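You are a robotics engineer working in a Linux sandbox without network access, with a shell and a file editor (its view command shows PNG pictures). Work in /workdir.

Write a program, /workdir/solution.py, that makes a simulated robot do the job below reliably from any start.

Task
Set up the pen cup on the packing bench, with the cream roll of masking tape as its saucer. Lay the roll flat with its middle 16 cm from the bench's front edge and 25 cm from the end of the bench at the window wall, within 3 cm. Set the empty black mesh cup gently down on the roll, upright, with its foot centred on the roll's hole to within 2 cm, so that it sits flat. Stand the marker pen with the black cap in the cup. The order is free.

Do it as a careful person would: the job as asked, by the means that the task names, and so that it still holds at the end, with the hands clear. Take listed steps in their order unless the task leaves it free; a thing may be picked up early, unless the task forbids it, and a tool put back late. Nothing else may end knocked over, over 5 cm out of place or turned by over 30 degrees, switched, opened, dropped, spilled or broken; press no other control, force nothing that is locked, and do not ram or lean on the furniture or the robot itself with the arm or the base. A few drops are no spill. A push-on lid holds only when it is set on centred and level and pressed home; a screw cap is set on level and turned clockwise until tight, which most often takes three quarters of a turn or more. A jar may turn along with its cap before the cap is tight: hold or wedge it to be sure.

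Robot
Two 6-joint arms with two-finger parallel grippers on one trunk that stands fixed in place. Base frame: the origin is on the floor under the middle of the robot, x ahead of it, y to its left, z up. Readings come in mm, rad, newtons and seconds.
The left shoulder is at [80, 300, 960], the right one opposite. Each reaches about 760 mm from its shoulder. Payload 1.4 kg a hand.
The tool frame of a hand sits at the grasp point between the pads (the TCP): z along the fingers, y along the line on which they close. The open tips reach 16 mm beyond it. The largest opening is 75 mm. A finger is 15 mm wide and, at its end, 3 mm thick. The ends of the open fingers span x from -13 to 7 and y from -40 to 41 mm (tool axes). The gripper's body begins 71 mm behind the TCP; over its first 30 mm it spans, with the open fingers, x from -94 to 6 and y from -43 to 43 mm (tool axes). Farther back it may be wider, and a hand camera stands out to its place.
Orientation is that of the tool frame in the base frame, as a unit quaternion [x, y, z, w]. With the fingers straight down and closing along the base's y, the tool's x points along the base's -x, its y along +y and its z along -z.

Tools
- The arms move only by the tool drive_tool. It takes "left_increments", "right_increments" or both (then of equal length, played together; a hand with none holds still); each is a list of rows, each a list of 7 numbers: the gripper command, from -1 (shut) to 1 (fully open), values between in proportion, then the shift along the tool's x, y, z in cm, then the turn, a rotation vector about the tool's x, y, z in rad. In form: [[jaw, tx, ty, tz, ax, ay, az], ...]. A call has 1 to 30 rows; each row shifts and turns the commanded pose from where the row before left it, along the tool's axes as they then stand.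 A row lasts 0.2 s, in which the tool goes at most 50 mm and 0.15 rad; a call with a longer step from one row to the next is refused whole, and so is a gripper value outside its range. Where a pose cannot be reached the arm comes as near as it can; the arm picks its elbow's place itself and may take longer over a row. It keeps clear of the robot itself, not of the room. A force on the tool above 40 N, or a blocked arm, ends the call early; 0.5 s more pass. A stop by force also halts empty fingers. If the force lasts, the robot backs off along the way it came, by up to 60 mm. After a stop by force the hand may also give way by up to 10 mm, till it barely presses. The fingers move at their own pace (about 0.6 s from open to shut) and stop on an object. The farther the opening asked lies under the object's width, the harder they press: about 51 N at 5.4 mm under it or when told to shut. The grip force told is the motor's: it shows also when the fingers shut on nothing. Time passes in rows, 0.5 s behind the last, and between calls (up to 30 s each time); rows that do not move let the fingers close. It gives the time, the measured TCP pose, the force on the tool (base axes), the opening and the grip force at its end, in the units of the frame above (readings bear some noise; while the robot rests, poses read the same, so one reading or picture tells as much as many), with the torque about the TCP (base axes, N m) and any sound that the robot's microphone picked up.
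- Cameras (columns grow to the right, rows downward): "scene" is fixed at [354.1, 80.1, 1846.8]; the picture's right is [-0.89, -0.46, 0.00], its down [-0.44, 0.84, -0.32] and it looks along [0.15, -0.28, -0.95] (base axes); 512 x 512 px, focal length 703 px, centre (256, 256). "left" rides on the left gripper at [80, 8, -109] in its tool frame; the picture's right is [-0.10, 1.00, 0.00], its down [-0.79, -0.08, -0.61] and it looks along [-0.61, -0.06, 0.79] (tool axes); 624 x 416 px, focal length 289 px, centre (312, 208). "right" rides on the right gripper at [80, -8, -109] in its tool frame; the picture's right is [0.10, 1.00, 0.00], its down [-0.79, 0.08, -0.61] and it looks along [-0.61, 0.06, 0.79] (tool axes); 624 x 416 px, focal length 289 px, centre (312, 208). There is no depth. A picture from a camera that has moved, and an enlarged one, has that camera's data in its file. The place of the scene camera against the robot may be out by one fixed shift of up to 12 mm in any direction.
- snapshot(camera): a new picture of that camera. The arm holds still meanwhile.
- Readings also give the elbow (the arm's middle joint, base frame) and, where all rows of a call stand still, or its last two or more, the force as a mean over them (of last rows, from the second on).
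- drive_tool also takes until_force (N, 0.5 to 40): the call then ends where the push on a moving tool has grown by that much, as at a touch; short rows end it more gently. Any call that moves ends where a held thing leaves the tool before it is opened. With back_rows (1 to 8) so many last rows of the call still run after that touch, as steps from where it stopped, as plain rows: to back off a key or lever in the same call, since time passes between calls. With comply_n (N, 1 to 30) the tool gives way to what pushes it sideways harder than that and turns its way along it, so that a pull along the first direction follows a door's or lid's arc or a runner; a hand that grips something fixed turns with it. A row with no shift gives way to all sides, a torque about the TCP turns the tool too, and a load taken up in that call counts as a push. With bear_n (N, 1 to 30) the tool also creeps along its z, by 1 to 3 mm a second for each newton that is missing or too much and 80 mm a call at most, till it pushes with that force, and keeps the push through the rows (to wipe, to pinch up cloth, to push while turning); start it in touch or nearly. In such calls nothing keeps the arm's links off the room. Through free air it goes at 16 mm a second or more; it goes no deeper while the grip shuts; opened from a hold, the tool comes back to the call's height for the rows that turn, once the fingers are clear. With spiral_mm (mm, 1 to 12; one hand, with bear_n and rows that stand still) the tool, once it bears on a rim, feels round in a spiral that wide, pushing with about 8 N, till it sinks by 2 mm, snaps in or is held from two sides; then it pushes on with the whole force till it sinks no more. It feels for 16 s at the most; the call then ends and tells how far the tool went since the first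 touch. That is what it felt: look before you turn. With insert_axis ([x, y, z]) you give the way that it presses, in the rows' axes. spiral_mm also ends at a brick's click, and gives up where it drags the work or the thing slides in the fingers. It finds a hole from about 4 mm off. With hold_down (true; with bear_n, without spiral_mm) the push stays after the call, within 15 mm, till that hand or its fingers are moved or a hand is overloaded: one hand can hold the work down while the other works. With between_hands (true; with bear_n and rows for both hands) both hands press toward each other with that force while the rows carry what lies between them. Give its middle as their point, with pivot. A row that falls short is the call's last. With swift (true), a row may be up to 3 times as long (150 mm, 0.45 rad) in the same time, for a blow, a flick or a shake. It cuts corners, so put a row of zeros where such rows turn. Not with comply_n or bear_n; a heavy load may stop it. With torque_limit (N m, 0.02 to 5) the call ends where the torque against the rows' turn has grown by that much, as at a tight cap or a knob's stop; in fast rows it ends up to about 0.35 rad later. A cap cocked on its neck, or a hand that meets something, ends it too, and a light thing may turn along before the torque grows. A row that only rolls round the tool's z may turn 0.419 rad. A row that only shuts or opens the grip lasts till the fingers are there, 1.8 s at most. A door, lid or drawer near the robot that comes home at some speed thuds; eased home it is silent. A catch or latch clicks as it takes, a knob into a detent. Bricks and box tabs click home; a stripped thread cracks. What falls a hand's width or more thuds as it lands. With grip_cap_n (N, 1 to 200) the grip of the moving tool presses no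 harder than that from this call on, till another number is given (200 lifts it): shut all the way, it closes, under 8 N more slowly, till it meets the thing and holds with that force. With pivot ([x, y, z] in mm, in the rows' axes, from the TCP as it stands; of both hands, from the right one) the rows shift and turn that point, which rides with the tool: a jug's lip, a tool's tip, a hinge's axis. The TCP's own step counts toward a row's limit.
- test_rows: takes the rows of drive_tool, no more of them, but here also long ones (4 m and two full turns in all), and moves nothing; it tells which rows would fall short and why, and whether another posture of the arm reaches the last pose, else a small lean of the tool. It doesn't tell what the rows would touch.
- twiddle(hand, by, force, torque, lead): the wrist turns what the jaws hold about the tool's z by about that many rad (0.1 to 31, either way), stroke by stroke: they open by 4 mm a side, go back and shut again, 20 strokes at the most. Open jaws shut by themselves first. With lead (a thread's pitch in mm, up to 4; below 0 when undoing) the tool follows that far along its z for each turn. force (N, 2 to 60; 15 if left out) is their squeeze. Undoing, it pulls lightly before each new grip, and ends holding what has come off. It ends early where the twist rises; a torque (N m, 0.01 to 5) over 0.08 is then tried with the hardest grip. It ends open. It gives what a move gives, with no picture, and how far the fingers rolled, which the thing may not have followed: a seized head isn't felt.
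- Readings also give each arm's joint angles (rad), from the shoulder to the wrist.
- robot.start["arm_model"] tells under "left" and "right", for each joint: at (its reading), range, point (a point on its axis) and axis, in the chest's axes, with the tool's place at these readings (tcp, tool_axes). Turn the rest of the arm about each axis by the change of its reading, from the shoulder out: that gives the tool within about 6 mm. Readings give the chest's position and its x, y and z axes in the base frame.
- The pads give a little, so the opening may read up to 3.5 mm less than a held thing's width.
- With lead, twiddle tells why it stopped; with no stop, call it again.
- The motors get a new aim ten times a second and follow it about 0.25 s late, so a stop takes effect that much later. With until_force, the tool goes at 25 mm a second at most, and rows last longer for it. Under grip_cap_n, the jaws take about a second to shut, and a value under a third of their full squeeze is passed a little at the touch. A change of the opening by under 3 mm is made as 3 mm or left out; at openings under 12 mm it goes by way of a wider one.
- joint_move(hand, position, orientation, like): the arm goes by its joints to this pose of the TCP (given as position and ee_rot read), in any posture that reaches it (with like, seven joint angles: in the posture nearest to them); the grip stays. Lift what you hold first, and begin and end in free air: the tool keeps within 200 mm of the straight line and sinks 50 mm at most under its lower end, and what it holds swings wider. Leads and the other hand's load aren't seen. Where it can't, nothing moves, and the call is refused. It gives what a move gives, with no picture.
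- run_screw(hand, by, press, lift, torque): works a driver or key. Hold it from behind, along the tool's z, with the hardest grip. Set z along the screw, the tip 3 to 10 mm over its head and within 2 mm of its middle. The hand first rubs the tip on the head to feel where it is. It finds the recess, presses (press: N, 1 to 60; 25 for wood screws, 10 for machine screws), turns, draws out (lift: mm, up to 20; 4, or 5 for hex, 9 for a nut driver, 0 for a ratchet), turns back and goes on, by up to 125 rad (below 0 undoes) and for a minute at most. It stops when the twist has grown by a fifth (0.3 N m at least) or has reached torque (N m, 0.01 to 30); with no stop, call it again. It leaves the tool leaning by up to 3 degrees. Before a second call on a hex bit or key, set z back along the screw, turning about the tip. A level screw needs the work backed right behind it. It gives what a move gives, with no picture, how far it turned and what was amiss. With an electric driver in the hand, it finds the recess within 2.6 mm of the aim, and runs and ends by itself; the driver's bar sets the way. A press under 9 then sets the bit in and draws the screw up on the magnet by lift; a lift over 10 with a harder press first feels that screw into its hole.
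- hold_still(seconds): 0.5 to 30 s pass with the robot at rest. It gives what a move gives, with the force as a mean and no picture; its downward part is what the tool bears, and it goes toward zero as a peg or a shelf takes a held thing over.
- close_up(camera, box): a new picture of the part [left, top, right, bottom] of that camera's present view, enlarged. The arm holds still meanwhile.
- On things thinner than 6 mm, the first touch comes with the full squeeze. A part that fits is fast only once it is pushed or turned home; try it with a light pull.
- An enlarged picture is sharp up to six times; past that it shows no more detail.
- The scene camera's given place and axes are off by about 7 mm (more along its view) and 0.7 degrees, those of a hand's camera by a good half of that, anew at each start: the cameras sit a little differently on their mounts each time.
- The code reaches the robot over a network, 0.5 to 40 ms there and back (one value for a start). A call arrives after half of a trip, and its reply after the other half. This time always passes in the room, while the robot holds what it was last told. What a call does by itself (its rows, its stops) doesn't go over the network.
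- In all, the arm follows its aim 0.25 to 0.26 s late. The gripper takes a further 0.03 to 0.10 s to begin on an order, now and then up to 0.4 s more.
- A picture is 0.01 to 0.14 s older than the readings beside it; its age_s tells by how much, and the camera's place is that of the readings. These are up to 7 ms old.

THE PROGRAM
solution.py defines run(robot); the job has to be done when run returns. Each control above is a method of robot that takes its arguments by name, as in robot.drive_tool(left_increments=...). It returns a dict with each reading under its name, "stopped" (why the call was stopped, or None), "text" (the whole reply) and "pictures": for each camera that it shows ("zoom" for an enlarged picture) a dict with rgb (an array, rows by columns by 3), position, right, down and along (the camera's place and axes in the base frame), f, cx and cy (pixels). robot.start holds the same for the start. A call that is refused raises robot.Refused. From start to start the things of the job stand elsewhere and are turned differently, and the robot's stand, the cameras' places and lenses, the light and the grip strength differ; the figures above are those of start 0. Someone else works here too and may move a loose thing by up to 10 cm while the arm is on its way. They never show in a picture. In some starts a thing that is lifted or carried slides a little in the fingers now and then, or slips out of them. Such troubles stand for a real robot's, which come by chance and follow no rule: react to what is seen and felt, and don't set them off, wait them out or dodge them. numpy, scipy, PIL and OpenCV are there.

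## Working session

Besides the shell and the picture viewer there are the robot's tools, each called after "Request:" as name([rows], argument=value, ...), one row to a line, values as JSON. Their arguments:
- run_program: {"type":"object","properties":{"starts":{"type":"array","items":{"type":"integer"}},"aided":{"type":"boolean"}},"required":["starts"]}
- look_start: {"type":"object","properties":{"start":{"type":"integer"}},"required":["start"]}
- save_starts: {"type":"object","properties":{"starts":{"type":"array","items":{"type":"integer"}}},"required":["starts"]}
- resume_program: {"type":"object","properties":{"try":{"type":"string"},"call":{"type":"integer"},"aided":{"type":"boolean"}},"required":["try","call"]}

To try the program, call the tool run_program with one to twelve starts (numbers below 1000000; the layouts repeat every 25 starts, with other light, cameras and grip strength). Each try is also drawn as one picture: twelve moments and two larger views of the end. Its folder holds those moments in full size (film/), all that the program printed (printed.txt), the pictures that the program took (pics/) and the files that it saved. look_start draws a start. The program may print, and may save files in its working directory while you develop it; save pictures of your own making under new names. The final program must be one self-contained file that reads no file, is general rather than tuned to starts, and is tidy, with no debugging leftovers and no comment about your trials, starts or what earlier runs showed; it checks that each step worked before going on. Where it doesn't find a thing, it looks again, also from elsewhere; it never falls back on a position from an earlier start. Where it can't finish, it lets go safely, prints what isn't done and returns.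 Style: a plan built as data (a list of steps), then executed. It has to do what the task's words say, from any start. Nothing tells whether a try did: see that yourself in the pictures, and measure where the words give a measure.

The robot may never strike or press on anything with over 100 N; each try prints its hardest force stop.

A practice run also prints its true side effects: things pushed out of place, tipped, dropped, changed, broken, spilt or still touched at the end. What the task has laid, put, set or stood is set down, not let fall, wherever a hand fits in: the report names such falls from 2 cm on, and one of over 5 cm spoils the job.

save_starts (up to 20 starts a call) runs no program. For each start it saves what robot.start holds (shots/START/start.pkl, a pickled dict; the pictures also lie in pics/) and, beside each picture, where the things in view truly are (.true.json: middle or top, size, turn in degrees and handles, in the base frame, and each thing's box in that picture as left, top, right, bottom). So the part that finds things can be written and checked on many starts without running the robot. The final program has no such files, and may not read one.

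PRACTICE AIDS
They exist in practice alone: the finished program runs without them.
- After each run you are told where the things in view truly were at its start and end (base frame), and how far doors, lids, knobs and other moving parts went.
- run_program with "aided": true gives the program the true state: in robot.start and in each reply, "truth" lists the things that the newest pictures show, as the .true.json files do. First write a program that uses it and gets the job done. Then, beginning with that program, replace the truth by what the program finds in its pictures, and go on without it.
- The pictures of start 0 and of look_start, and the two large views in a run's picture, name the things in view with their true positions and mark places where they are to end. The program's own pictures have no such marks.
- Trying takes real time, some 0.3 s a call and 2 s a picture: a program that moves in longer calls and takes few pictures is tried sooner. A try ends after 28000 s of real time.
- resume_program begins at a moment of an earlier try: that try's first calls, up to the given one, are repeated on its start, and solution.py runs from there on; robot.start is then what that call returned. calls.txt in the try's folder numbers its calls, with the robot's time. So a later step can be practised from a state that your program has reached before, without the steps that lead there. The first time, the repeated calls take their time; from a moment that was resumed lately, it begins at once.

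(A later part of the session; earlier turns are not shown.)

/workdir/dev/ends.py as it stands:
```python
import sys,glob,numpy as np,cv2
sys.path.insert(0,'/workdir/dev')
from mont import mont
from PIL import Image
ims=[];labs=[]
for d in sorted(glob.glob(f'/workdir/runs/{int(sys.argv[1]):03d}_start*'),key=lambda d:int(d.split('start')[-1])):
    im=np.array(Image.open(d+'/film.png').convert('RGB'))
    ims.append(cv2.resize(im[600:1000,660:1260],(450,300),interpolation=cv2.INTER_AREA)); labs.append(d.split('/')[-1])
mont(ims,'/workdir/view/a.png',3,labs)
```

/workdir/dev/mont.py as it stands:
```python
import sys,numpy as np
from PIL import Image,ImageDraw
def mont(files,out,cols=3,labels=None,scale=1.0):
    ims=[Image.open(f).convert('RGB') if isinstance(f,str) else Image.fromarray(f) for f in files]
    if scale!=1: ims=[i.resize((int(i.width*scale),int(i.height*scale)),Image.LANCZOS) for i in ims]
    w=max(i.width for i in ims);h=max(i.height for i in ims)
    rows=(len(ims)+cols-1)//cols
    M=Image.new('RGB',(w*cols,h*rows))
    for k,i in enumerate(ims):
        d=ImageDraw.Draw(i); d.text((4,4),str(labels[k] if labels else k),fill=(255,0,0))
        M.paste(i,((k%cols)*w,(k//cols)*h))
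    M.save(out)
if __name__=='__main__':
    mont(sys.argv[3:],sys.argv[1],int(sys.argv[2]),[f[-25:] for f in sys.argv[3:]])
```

Request:
run_program(starts=[172,173,174,175,176,177,178,179,180,181,182,183])

```text
start 172: the program ran to its end; ended at 182 s after 162 calls; force stops 0; side effects: none; picture: runs/054_start172/film.png
truly, at the start (base frame, mm): masking tape middle [540.0, -194.0, 862.0], turned -30.0 degrees; pen pot middle [700.0, -264.0, 899.0], turned 75.0 degrees; marker pen middle [437.0, 7.0, 859.0], turned 102.0 degrees; pick-up card middle [530.0, 130.0, 850.0], turned -86.0 degrees; top drawer middle [611.0, 30.0, 641.0], slid to 0.0 (shut 0.0, open 328.0); parcel scale middle [805.0, 400.0, 1060.0], turned -90.0 degrees
truly, at the end (base frame, mm): masking tape middle [553.0, -50.0, 862.0], turned -16.0 degrees; pen pot middle [564.0, -55.0, 924.0], turned 85.0 degrees; marker pen middle [578.0, -54.0, 944.0], turned 168.0 degrees; pick-up card middle [530.0, 130.0, 850.0], turned -86.0 degrees
truly, parts that move: top drawer slides from 0 (shut) to 328 (open) mm: 0 at the start, 0 to 0 on the way, 0 at the end; parcel scale tare button slides from 0 (shut) to 2 (open) mm: -0 at the start, -0 to -0 on the way, -0 at the end; second drawer slides from 0 (shut) to 328 (open) mm: 0 at the start, 0 to 0 on the way, 0 at the end; ink pad lid turns from 0 (shut) to 170 (open) degrees: 170 at the start, 170 to 170 on the way, 170 at the end
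lay the roll at its place
set the cup on the roll
the cup has been moved by 64 mm
the cup has been moved by 30 mm
stand the pen in the cup
all done

start 173: the program ran to its end; ended at 267 s after 223 calls; force stops 0; side effects: none; picture: runs/054_start173/film.png
truly, at the start (base frame, mm): masking tape middle [337.0, -169.0, 862.0], turned 180.0 degrees; pen pot middle [620.0, -78.0, 899.0], turned -129.0 degrees; marker pen middle [341.0, 81.0, 859.0], turned -95.0 degrees; pick-up card middle [430.0, 130.0, 850.0], turned -86.0 degrees; rubber stamp middle [590.0, 150.0, 889.0], turned -82.0 degrees; parcel scale middle [705.0, 400.0, 1060.0], turned -90.0 degrees; tape dispenser middle [750.0, -180.0, 886.0], turned 0.0 degrees; top drawer middle [511.0, 30.0, 641.0], slid to 0.0 (shut 0.0, open 328.0); ink pad middle [754.0, 130.0, 857.0], turned -90.0 degrees
truly, at the end (base frame, mm): masking tape middle [457.0, -55.0, 862.0], turned 174.0 degrees; pen pot middle [467.0, -52.0, 924.0], turned -116.0 degrees; marker pen middle [487.0, -51.0, 945.0], turned -160.0 degrees; parcel scale tare button middle [506.0, 340.0, 914.0], slid to -0.0 (shut 0.0, open 2.0); pick-up card middle [430.0, 130.0, 850.0], turned -86.0 degrees; rubber stamp middle [590.0, 150.0, 889.0], turned -82.0 degrees; parcel scale middle [705.0, 400.0, 1060.0], turned -90.0 degrees
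truly, parts that move: top drawer slides from 0 (shut) to 328 (open) mm: 0 at the start, 0 to 0 on the way, 0 at the end; parcel scale tare button slides from 0 (shut) to 2 (open) mm: -0 at the start, -0 to -0 on the way, -0 at the end; ink pad lid turns from 0 (shut) to 170 (open) degrees: 170 at the start, 170 to 170 on the way, 170 at the end; second drawer slides from 0 (shut) to 328 (open) mm: 0 at the start, 0 to 0 on the way, 0 at the end
lay the roll at its place
the right hand was stopped: stopped in row 4 (right hand): the held thing left the tool; the commanded pose is now the measured one
lay the roll at its place
set the cup on the roll
stand the pen in the cup
the pen has slid in the fingers
the pen can't be stood up as it is held
stand the pen in the cup
all done

start 174: the program ran to its end; ended at 170 s after 146 calls; force stops 0; side effects: none; picture: runs/054_start174/film.png
truly, at the start (base frame, mm): masking tape middle [433.0, -184.0, 862.0], turned -94.0 degrees; pen pot middle [676.0, -41.0, 899.0], turned 24.0 degrees; marker pen middle [429.0, -27.0, 859.0], turned 112.0 degrees; pick-up card middle [530.0, 130.0, 850.0], turned -86.0 degrees; rubber stamp middle [690.0, 150.0, 889.0], turned -82.0 degrees; top drawer middle [611.0, 30.0, 641.0], slid to 0.0 (shut 0.0, open 328.0); parcel scale middle [805.0, 400.0, 1060.0], turned -90.0 degrees
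truly, at the end (base frame, mm): masking tape middle [554.0, -48.0, 862.0], turned -89.0 degrees; pen pot middle [559.0, -50.0, 924.0], turned 31.0 degrees; marker pen middle [575.0, -57.0, 946.0], turned 151.0 degrees; parcel scale tare button middle [606.0, 340.0, 914.0], slid to -0.0 (shut 0.0, open 2.0); pick-up card middle [530.0, 130.0, 850.0], turned -86.0 degrees
truly, parts that move: top drawer slides from 0 (shut) to 328 (open) mm: 0 at the start, 0 to 0 on the way, 0 at the end; parcel scale tare button slides from 0 (shut) to 2 (open) mm: -0 at the start, -0 to -0 on the way, -0 at the end; ink pad lid turns from 0 (shut) to 170 (open) degrees: 170 at the start, 170 to 170 on the way, 170 at the end; second drawer slides from 0 (shut) to 328 (open) mm: 0 at the start, 0 to 0 on the way, 0 at the end
lay the roll at its place
set the cup on the roll
stand the pen in the cup
all done

start 175: the program ran to its end; ended at 164 s after 142 calls; force stops 0; side effects: none; picture: runs/054_start175/film.png
truly, at the start (base frame, mm): masking tape middle [522.0, -182.0, 862.0], turned -156.0 degrees; pen pot middle [665.0, -205.0, 899.0], turned 38.0 degrees; marker pen middle [406.0, -24.0, 859.0], turned -87.0 degrees; pick-up card middle [530.0, 130.0, 850.0], turned -86.0 degrees; rubber stamp middle [690.0, 150.0, 889.0], turned -82.0 degrees; top drawer middle [611.0, 30.0, 641.0], slid to 0.0 (shut 0.0, open 328.0); parcel scale middle [805.0, 400.0, 1060.0], turned -90.0 degrees
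truly, at the end (base frame, mm): masking tape middle [557.0, -49.0, 862.0], turned -142.0 degrees; pen pot middle [568.0, -49.0, 924.0], turned 51.0 degrees; marker pen middle [587.0, -50.0, 946.0], turned 179.0 degrees; parcel scale tare button middle [606.0, 340.0, 914.0], slid to -0.0 (shut 0.0, open 2.0); pick-up card middle [530.0, 130.0, 850.0], turned -86.0 degrees
truly, parts that move: top drawer slides from 0 (shut) to 328 (open) mm: 0 at the start, 0 to 0 on the way, 0 at the end; parcel scale tare button slides from 0 (shut) to 2 (open) mm: -0 at the start, -0 to -0 on the way, -0 at the end; ink pad lid turns from 0 (shut) to 170 (open) degrees: 170 at the start, 170 to 170 on the way, 170 at the end; second drawer slides from 0 (shut) to 328 (open) mm: 0 at the start, 0 to 0 on the way, 0 at the end
lay the roll at its place
set the cup on the roll
stand the pen in the cup
all done

start 176: the program ran to its end; ended at 173 s after 157 calls; force stops 0; side effects: none; picture: runs/054_start176/film.png
truly, at the start (base frame, mm): masking tape middle [393.0, -219.0, 862.0], turned -79.0 degrees; pen pot middle [655.0, -268.0, 899.0], turned -34.0 degrees; marker pen middle [382.0, -38.0, 859.0], turned 95.0 degrees; parcel scale tare button middle [556.0, 290.0, 914.0], slid to -0.0 (shut 0.0, open 2.0); pick-up card middle [480.0, 80.0, 850.0], turned -86.0 degrees; rubber stamp middle [640.0, 100.0, 889.0], turned -82.0 degrees; parcel scale middle [755.0, 350.0, 1060.0], turned -90.0 degrees; top drawer middle [561.0, -20.0, 641.0], slid to 0.0 (shut 0.0, open 328.0)
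truly, at the end (base frame, mm): masking tape middle [503.0, -97.0, 862.0], turned -65.0 degrees; pen pot middle [512.0, -98.0, 924.0], turned -10.0 degrees; marker pen middle [532.0, -99.0, 946.0], turned 156.0 degrees; parcel scale tare button middle [556.0, 290.0, 914.0], slid to -0.0 (shut 0.0, open 2.0); pick-up card middle [480.0, 80.0, 850.0], turned -86.0 degrees
truly, parts that move: parcel scale tare button slides from 0 (shut) to 2 (open) mm: -0 at the start, -0 to -0 on the way, -0 at the end; top drawer slides from 0 (shut) to 328 (open) mm: 0 at the start, 0 to 0 on the way, 0 at the end; ink pad lid turns from 0 (shut) to 170 (open) degrees: 170 at the start, 170 to 170 on the way, 170 at the end; second drawer slides from 0 (shut) to 328 (open) mm: 0 at the start, 0 to 0 on the way, 0 at the end
lay the roll at its place
set the cup on the roll
stand the pen in the cup
all done

start 177: the program ran to its end; ended at 172 s after 148 calls; force stops 0; side effects: none; picture: runs/054_start177/film.png
truly, at the start (base frame, mm): masking tape middle [448.0, -105.0, 862.0], turned 60.0 degrees; pen pot middle [649.0, -257.0, 899.0], turned -130.0 degrees; marker pen middle [420.0, 70.0, 859.0], turned -96.0 degrees; pick-up card middle [530.0, 130.0, 850.0], turned -86.0 degrees; rubber stamp middle [690.0, 150.0, 889.0], turned -82.0 degrees; top drawer middle [611.0, 30.0, 641.0], slid to 0.0 (shut 0.0, open 328.0); parcel scale middle [805.0, 400.0, 1060.0], turned -90.0 degrees
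truly, at the end (base frame, mm): masking tape middle [553.0, -46.0, 862.0], turned 64.0 degrees; pen pot middle [563.0, -49.0, 924.0], turned -108.0 degrees; marker pen middle [580.0, -53.0, 945.0], turned 180.0 degrees; pick-up card middle [530.0, 130.0, 850.0], turned -86.0 degrees
truly, parts that move: top drawer slides from 0 (shut) to 328 (open) mm: 0 at the start, 0 to 0 on the way, 0 at the end; parcel scale tare button slides from 0 (shut) to 2 (open) mm: -0 at the start, -0 to -0 on the way, -0 at the end; ink pad lid turns from 0 (shut) to 170 (open) degrees: 170 at the start, 170 to 170 on the way, 170 at the end; second drawer slides from 0 (shut) to 328 (open) mm: 0 at the start, 0 to 0 on the way, 0 at the end
lay the roll at its place
set the cup on the roll
stand the pen in the cup
all done

start 178: the program ran to its end; ended at 179 s after 152 calls; force stops 0; side effects: none; picture: runs/054_start178/film.png
truly, at the start (base frame, mm): masking tape middle [517.0, -199.0, 862.0], turned -42.0 degrees; pen pot middle [705.0, -50.0, 899.0], turned -156.0 degrees; marker pen middle [434.0, 21.0, 859.0], turned 104.0 degrees; pick-up card middle [530.0, 130.0, 850.0], turned -86.0 degrees; rubber stamp middle [690.0, 150.0, 889.0], turned -82.0 degrees; top drawer middle [611.0, 30.0, 641.0], slid to 0.0 (shut 0.0, open 328.0); parcel scale middle [805.0, 400.0, 1060.0], turned -90.0 degrees
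truly, at the end (base frame, mm): masking tape middle [554.0, -47.0, 862.0], turned -26.0 degrees; pen pot middle [561.0, -48.0, 924.0], turned -137.0 degrees; marker pen middle [580.0, -51.0, 946.0], turned -173.0 degrees; pick-up card middle [530.0, 130.0, 850.0], turned -86.0 degrees
truly, parts that move: top drawer slides from 0 (shut) to 328 (open) mm: 0 at the start, 0 to 0 on the way, 0 at the end; parcel scale tare button slides from 0 (shut) to 2 (open) mm: -0 at the start, -0 to -0 on the way, -0 at the end; ink pad lid turns from 0 (shut) to 170 (open) degrees: 170 at the start, 170 to 170 on the way, 170 at the end; second drawer slides from 0 (shut) to 328 (open) mm: 0 at the start, 0 to 0 on the way, 0 at the end
lay the roll at its place
set the cup on the roll
stand the pen in the cup
all done

start 179: the program ran to its end; ended at 174 s after 149 calls; force stops 0; side effects: none; picture: runs/054_start179/film.png
truly, at the start (base frame, mm): masking tape middle [490.0, -133.0, 862.0], turned 3.0 degrees; pen pot middle [679.0, -91.0, 899.0], turned -10.0 degrees; marker pen middle [360.0, -28.0, 859.0], turned -88.0 degrees; pick-up card middle [430.0, 130.0, 850.0], turned -86.0 degrees; rubber stamp middle [590.0, 150.0, 889.0], turned -82.0 degrees; parcel scale middle [705.0, 400.0, 1060.0], turned -90.0 degrees; tape dispenser middle [750.0, -180.0, 886.0], turned 0.0 degrees; ink pad middle [754.0, 130.0, 857.0], turned -90.0 degrees
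truly, at the end (base frame, mm): masking tape middle [453.0, -51.0, 862.0], turned 8.0 degrees; pen pot middle [460.0, -51.0, 924.0], turned -4.0 degrees; marker pen middle [479.0, -47.0, 946.0], turned -172.0 degrees; parcel scale tare button middle [506.0, 340.0, 914.0], slid to -0.0 (shut 0.0, open 2.0); pick-up card middle [430.0, 130.0, 850.0], turned -86.0 degrees; rubber stamp middle [590.0, 150.0, 889.0], turned -82.0 degrees; parcel scale middle [705.0, 400.0, 1060.0], turned -90.0 degrees
truly, parts that move: parcel scale tare button slides from 0 (shut) to 2 (open) mm: -0 at the start, -0 to -0 on the way, -0 at the end; top drawer slides from 0 (shut) to 328 (open) mm: 0 at the start, 0 to 0 on the way, 0 at the end; ink pad lid turns from 0 (shut) to 170 (open) degrees: 170 at the start, 170 to 170 on the way, 170 at the end
lay the roll at its place
set the cup on the roll
stand the pen in the cup
all done

start 180: the program ran to its end; ended at 171 s after 148 calls; force stops 0; side effects: none; picture: runs/054_start180/film.png
truly, at the start (base frame, mm): masking tape middle [529.0, -244.0, 862.0], turned -68.0 degrees; pen pot middle [710.0, -66.0, 899.0], turned -152.0 degrees; marker pen middle [420.0, 47.0, 859.0], turned -114.0 degrees; pick-up card middle [530.0, 130.0, 850.0], turned -86.0 degrees; rubber stamp middle [690.0, 150.0, 889.0], turned -82.0 degrees; top drawer middle [611.0, 30.0, 641.0], slid to 0.0 (shut 0.0, open 328.0); parcel scale middle [805.0, 400.0, 1060.0], turned -90.0 degrees
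truly, at the end (base frame, mm): masking tape middle [556.0, -50.0, 862.0], turned -44.0 degrees; pen pot middle [564.0, -44.0, 924.0], turned -144.0 degrees; marker pen middle [580.0, -34.0, 945.0], turned -131.0 degrees; pick-up card middle [530.0, 130.0, 850.0], turned -86.0 degrees
truly, parts that move: top drawer slides from 0 (shut) to 328 (open) mm: 0 at the start, 0 to 0 on the way, 0 at the end; ink pad lid turns from 0 (shut) to 170 (open) degrees: 170 at the start, 170 to 170 on the way, 170 at the end; parcel scale tare button slides from 0 (shut) to 2 (open) mm: -0 at the start, -0 to -0 on the way, -0 at the end; second drawer slides from 0 (shut) to 328 (open) mm: 0 at the start, 0 to 0 on the way, 0 at the end
lay the roll at its place
set the cup on the roll
stand the pen in the cup
all done

start 181: the program ran to its end; ended at 244 s after 211 calls; force stops 0; side effects: none; picture: runs/054_start181/film.png
truly, at the start (base frame, mm): masking tape middle [492.0, -236.0, 862.0], turned -83.0 degrees; pen pot middle [679.0, -89.0, 899.0], turned 117.0 degrees; marker pen middle [426.0, -3.0, 859.0], turned 96.0 degrees; pick-up card middle [530.0, 130.0, 850.0], turned -86.0 degrees; rubber stamp middle [690.0, 150.0, 889.0], turned -82.0 degrees; top drawer middle [611.0, 30.0, 641.0], slid to 0.0 (shut 0.0, open 328.0); parcel scale middle [805.0, 400.0, 1060.0], turned -90.0 degrees
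truly, at the end (base frame, mm): masking tape middle [553.0, -48.0, 862.0], turned -69.0 degrees; pen pot middle [566.0, -41.0, 924.0], turned 155.0 degrees; marker pen middle [578.0, -31.0, 945.0], turned -147.0 degrees; pick-up card middle [530.0, 130.0, 850.0], turned -86.0 degrees
truly, parts that move: top drawer slides from 0 (shut) to 328 (open) mm: 0 at the start, 0 to 0 on the way, 0 at the end; parcel scale tare button slides from 0 (shut) to 2 (open) mm: -0 at the start, -0 to -0 on the way, -0 at the end; ink pad lid turns from 0 (shut) to 170 (open) degrees: 170 at the start, 170 to 170 on the way, 170 at the end; second drawer slides from 0 (shut) to 328 (open) mm: 0 at the start, 0 to 0 on the way, 0 at the end
lay the roll at its place
set the cup on the roll
stand the pen in the cup
set the cup on the roll
all done

start 182: the program ran to its end; ended at 256 s after 207 calls; force stops 0; side effects: none; picture: runs/054_start182/film.png
truly, at the start (base frame, mm): masking tape middle [527.0, -220.0, 862.0], turned -92.0 degrees; pen pot middle [710.0, -45.0, 899.0], turned -83.0 degrees; marker pen middle [449.0, 10.0, 859.0], turned 71.0 degrees; pick-up card middle [530.0, 130.0, 850.0], turned -86.0 degrees; rubber stamp middle [690.0, 150.0, 889.0], turned -82.0 degrees; top drawer middle [611.0, 30.0, 641.0], slid to 0.0 (shut 0.0, open 328.0); parcel scale middle [805.0, 400.0, 1060.0], turned -90.0 degrees
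truly, at the end (base frame, mm): masking tape middle [548.0, -51.0, 862.0], turned -78.0 degrees; pen pot middle [558.0, -48.0, 924.0], turned -71.0 degrees; marker pen middle [576.0, -44.0, 946.0], turned 29.0 degrees; pick-up card middle [527.0, 129.0, 850.0], turned -86.0 degrees
truly, parts that move: top drawer slides from 0 (shut) to 328 (open) mm: 0 at the start, 0 to 0 on the way, 0 at the end; parcel scale tare button slides from 0 (shut) to 2 (open) mm: -0 at the start, -0 to -0 on the way, -0 at the end; ink pad lid turns from 0 (shut) to 170 (open) degrees: 170 at the start, 170 to 170 on the way, 170 at the end; second drawer slides from 0 (shut) to 328 (open) mm: 0 at the start, 0 to 0 on the way, 0 at the end
lay the roll at its place
set the cup on the roll
the right hand was stopped: stopped in row 6 (right hand): the held thing left the tool; the commanded pose is now the measured one
set the cup on the roll
stand the pen in the cup
the left hand was stopped: stopped in row 12 (left hand): the held thing left the tool; the commanded pose is now the measured one
stand the pen in the cup
all done

start 183: the program ran to its end; ended at 168 s after 147 calls; force stops 0; side effects: none; picture: runs/054_start183/film.png
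truly, at the start (base frame, mm): masking tape middle [491.0, -186.0, 862.0], turned 68.0 degrees; pen pot middle [691.0, -123.0, 899.0], turned -33.0 degrees; marker pen middle [440.0, -20.0, 859.0], turned -90.0 degrees; parcel scale tare button middle [606.0, 340.0, 914.0], slid to -0.0 (shut 0.0, open 2.0); pick-up card middle [530.0, 130.0, 850.0], turned -86.0 degrees; rubber stamp middle [690.0, 150.0, 889.0], turned -82.0 degrees; top drawer middle [611.0, 30.0, 641.0], slid to 0.0 (shut 0.0, open 328.0); parcel scale middle [805.0, 400.0, 1060.0], turned -90.0 degrees
truly, at the end (base frame, mm): masking tape middle [555.0, -51.0, 862.0], turned 78.0 degrees; pen pot middle [566.0, -56.0, 924.0], turned -4.0 degrees; marker pen middle [586.0, -57.0, 946.0], turned 134.0 degrees; parcel scale tare button middle [606.0, 340.0, 914.0], slid to -0.0 (shut 0.0, open 2.0); pick-up card middle [530.0, 130.0, 850.0], turned -86.0 degrees
truly, parts that move: parcel scale tare button slides from 0 (shut) to 2 (open) mm: -0 at the start, -0 to -0 on the way, -0 at the end; top drawer slides from 0 (shut) to 328 (open) mm: 0 at the start, 0 to 0 on the way, 0 at the end; ink pad lid turns from 0 (shut) to 170 (open) degrees: 170 at the start, 170 to 170 on the way, 170 at the end; second drawer slides from 0 (shut) to 328 (open) mm: 0 at the start, 0 to 0 on the way, 0 at the end
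lay the roll at its place
set the cup on the roll
stand the pen in the cup
all done
```

```bash
cd /workdir && cmp solution.py cand_054.py && cp solution.py good_054.py && python3 dev/ends.py 054 && ls runs/054_start181 && wc -l solution.py
```

```text
calls.txt
film
film.png
pics
printed.txt
solution.py
1584 solution.py
```

View /workdir/view/a.png

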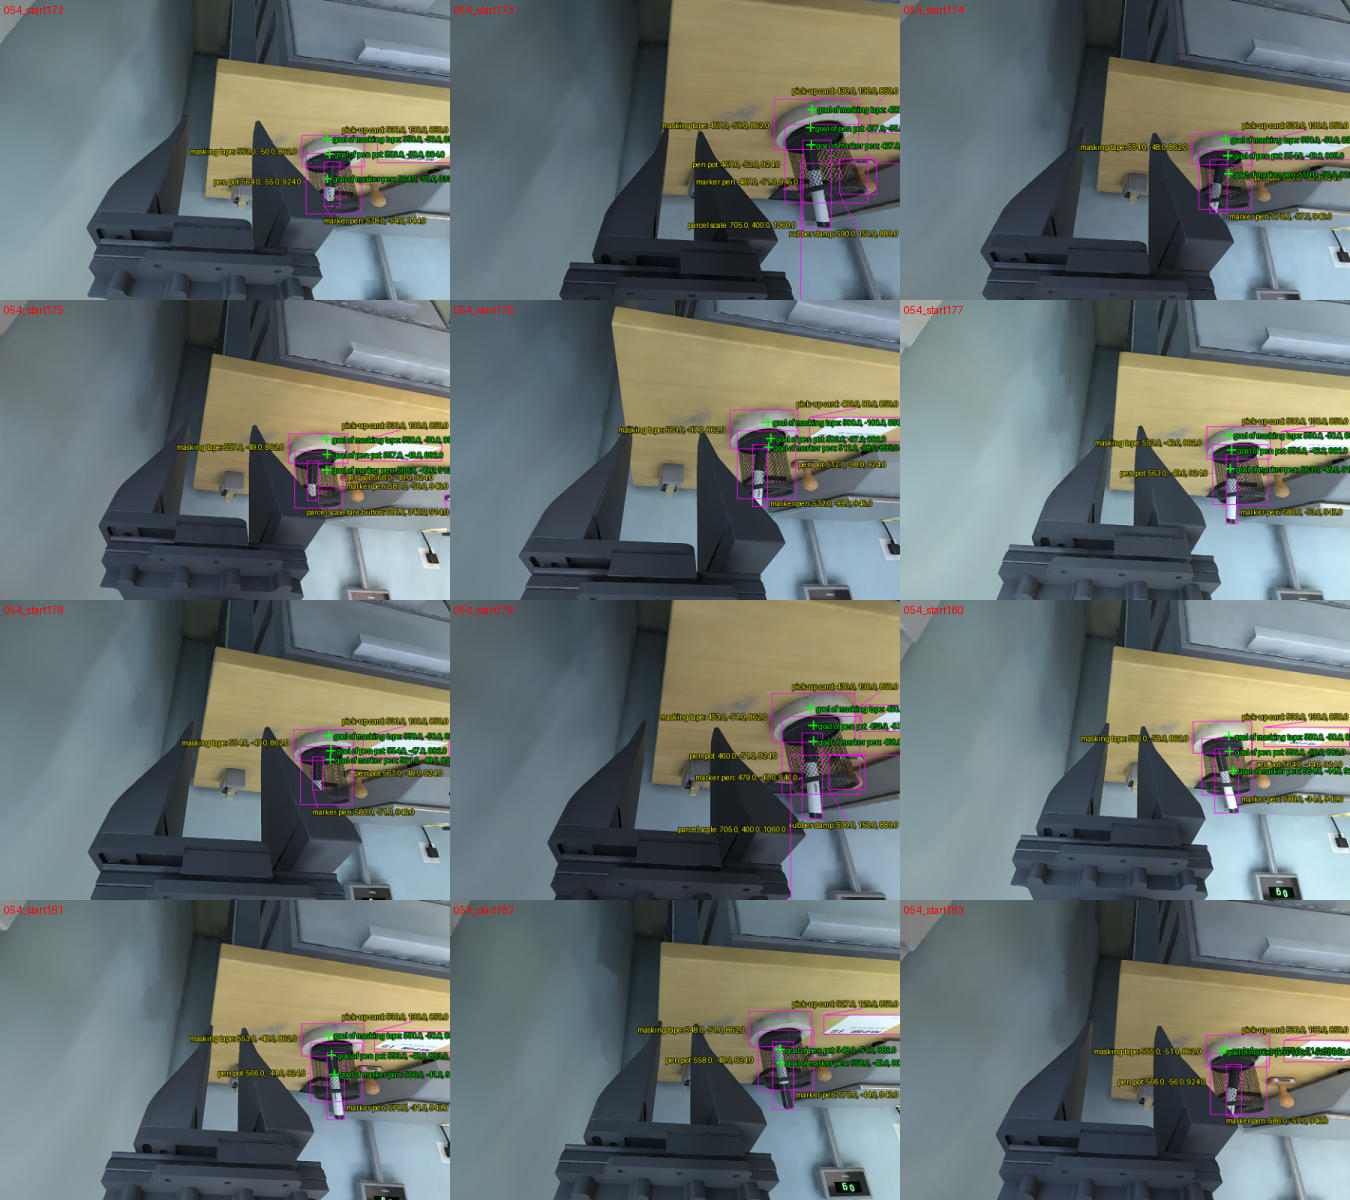

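```bash
cd /workdir && cat runs/054_start181/printed.txt | tail -30; wc -l runs/054_start181/calls.txt
```

```text
lay the roll at its place
set the cup on the roll
stand the pen in the cup
set the cup on the roll
all done
211 runs/054_start181/calls.txt
```

View /workdir/runs/054_start181/film.png

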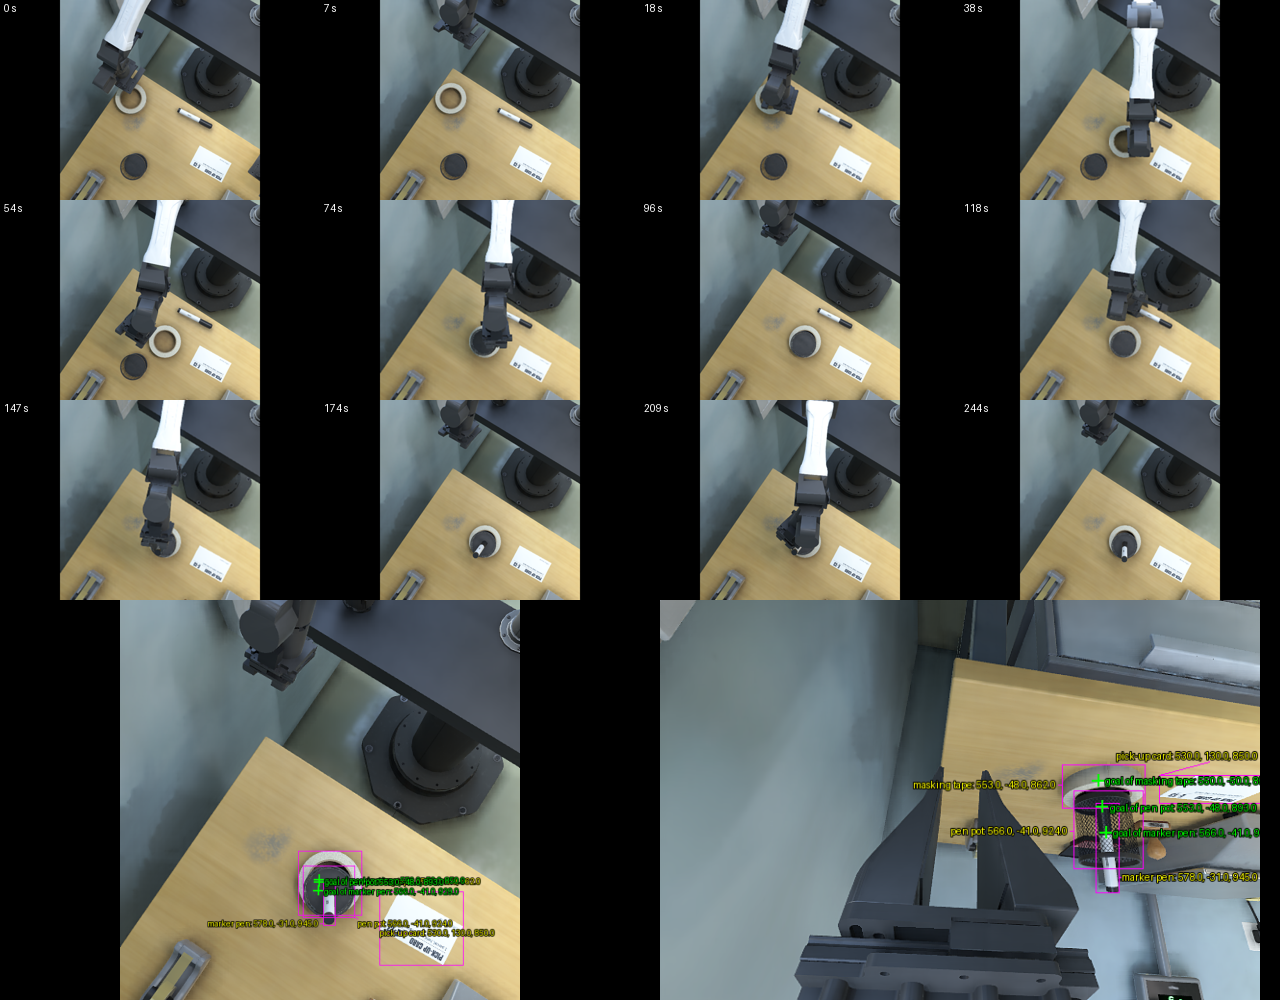

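```bash
cd /workdir && cut -c1-110 runs/054_start181/calls.txt | sed -n 125,175p; ls runs/054_start181/pics | grep -v json | tail -50 | tr '\n' ' '; cat dev/peek.py
```

```text
125 142.4 s snapshot
126 144.0 s drive_tool
127 145.5 s drive_tool
128 147.1 s drive_tool
129 148.6 s drive_tool
130 150.1 s drive_tool
131 151.6 s drive_tool
132 153.2 s drive_tool
133 154.7 s drive_tool
134 156.2 s drive_tool
135 157.2 s drive_tool
136 157.9 s drive_tool
137 158.6 s drive_tool
138 159.3 s drive_tool
139 160.1 s drive_tool
140 160.8 s drive_tool
141 161.5 s drive_tool
142 162.3 s drive_tool
143 163.0 s drive_tool
144 163.7 s drive_tool
145 164.8 s drive_tool
146 167.0 s drive_tool
147 168.5 s drive_tool
148 170.8 s drive_tool
149 173.9 s drive_tool
150 173.9 s snapshot
151 174.4 s close_up
152 176.4 s close_up
153 178.3 s close_up
154 181.9 s close_up
155 182.7 s close_up
156 184.2 s close_up
157 186.3 s close_up
158 186.6 s close_up
159 188.4 s drive_tool
160 191.3 s drive_tool
161 191.3 s snapshot
162 191.3 s snapshot
163 195.6 s drive_tool
164 196.3 s drive_tool
165 196.3 s snapshot
166 197.3 s drive_tool
167 198.7 s drive_tool
168 199.4 s drive_tool
169 200.2 s drive_tool
170 200.9 s drive_tool
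171 201.6 s drive_tool
172 202.3 s drive_tool
173 203.1 s drive_tool
174 203.8 s drive_tool
175 203.8 s snapshot
057_scene.png 060_right.png 065_right.png 073_right.png 074_scene.png 079_right.png 080_scene.png 100_scene.png 101_zoom.png 102_zoom.png 103_zoom.png 104_zoom.png 106_zoom.png 107_zoom.png 111_right.png 112_scene.png 115_right.png 121_right.png 133_right.png 134_scene.png 136_right.png 137_right.png 140_right.png 143_right.png 172_scene.png 173_zoom.png 174_zoom.png 175_zoom.png 176_zoom.png 177_zoom.png 178_zoom.png 180_zoom.png 181_zoom.png 184_right.png 185_scene.png 188_right.png 199_right.png 204_right.png 205_scene.png 209_right.png 210_scene.png 228_scene.png 229_zoom.png 230_zoom.png 231_zoom.png 232_zoom.png 233_zoom.png 234_zoom.png 235_zoom.png 236_zoom.png def run(robot):
    s=robot.start
    print(s.get('t'),s['right_position'],s['right_wrist_force'],s.get('right_joint angles'))
    r=robot.snapshot(camera='scene')
    for t in r.get('truth',[]):
        if t['name'] in('pen pot','marker pen'): print(t['name'],t['centre'],t['tilt'],t['yaw'])
```

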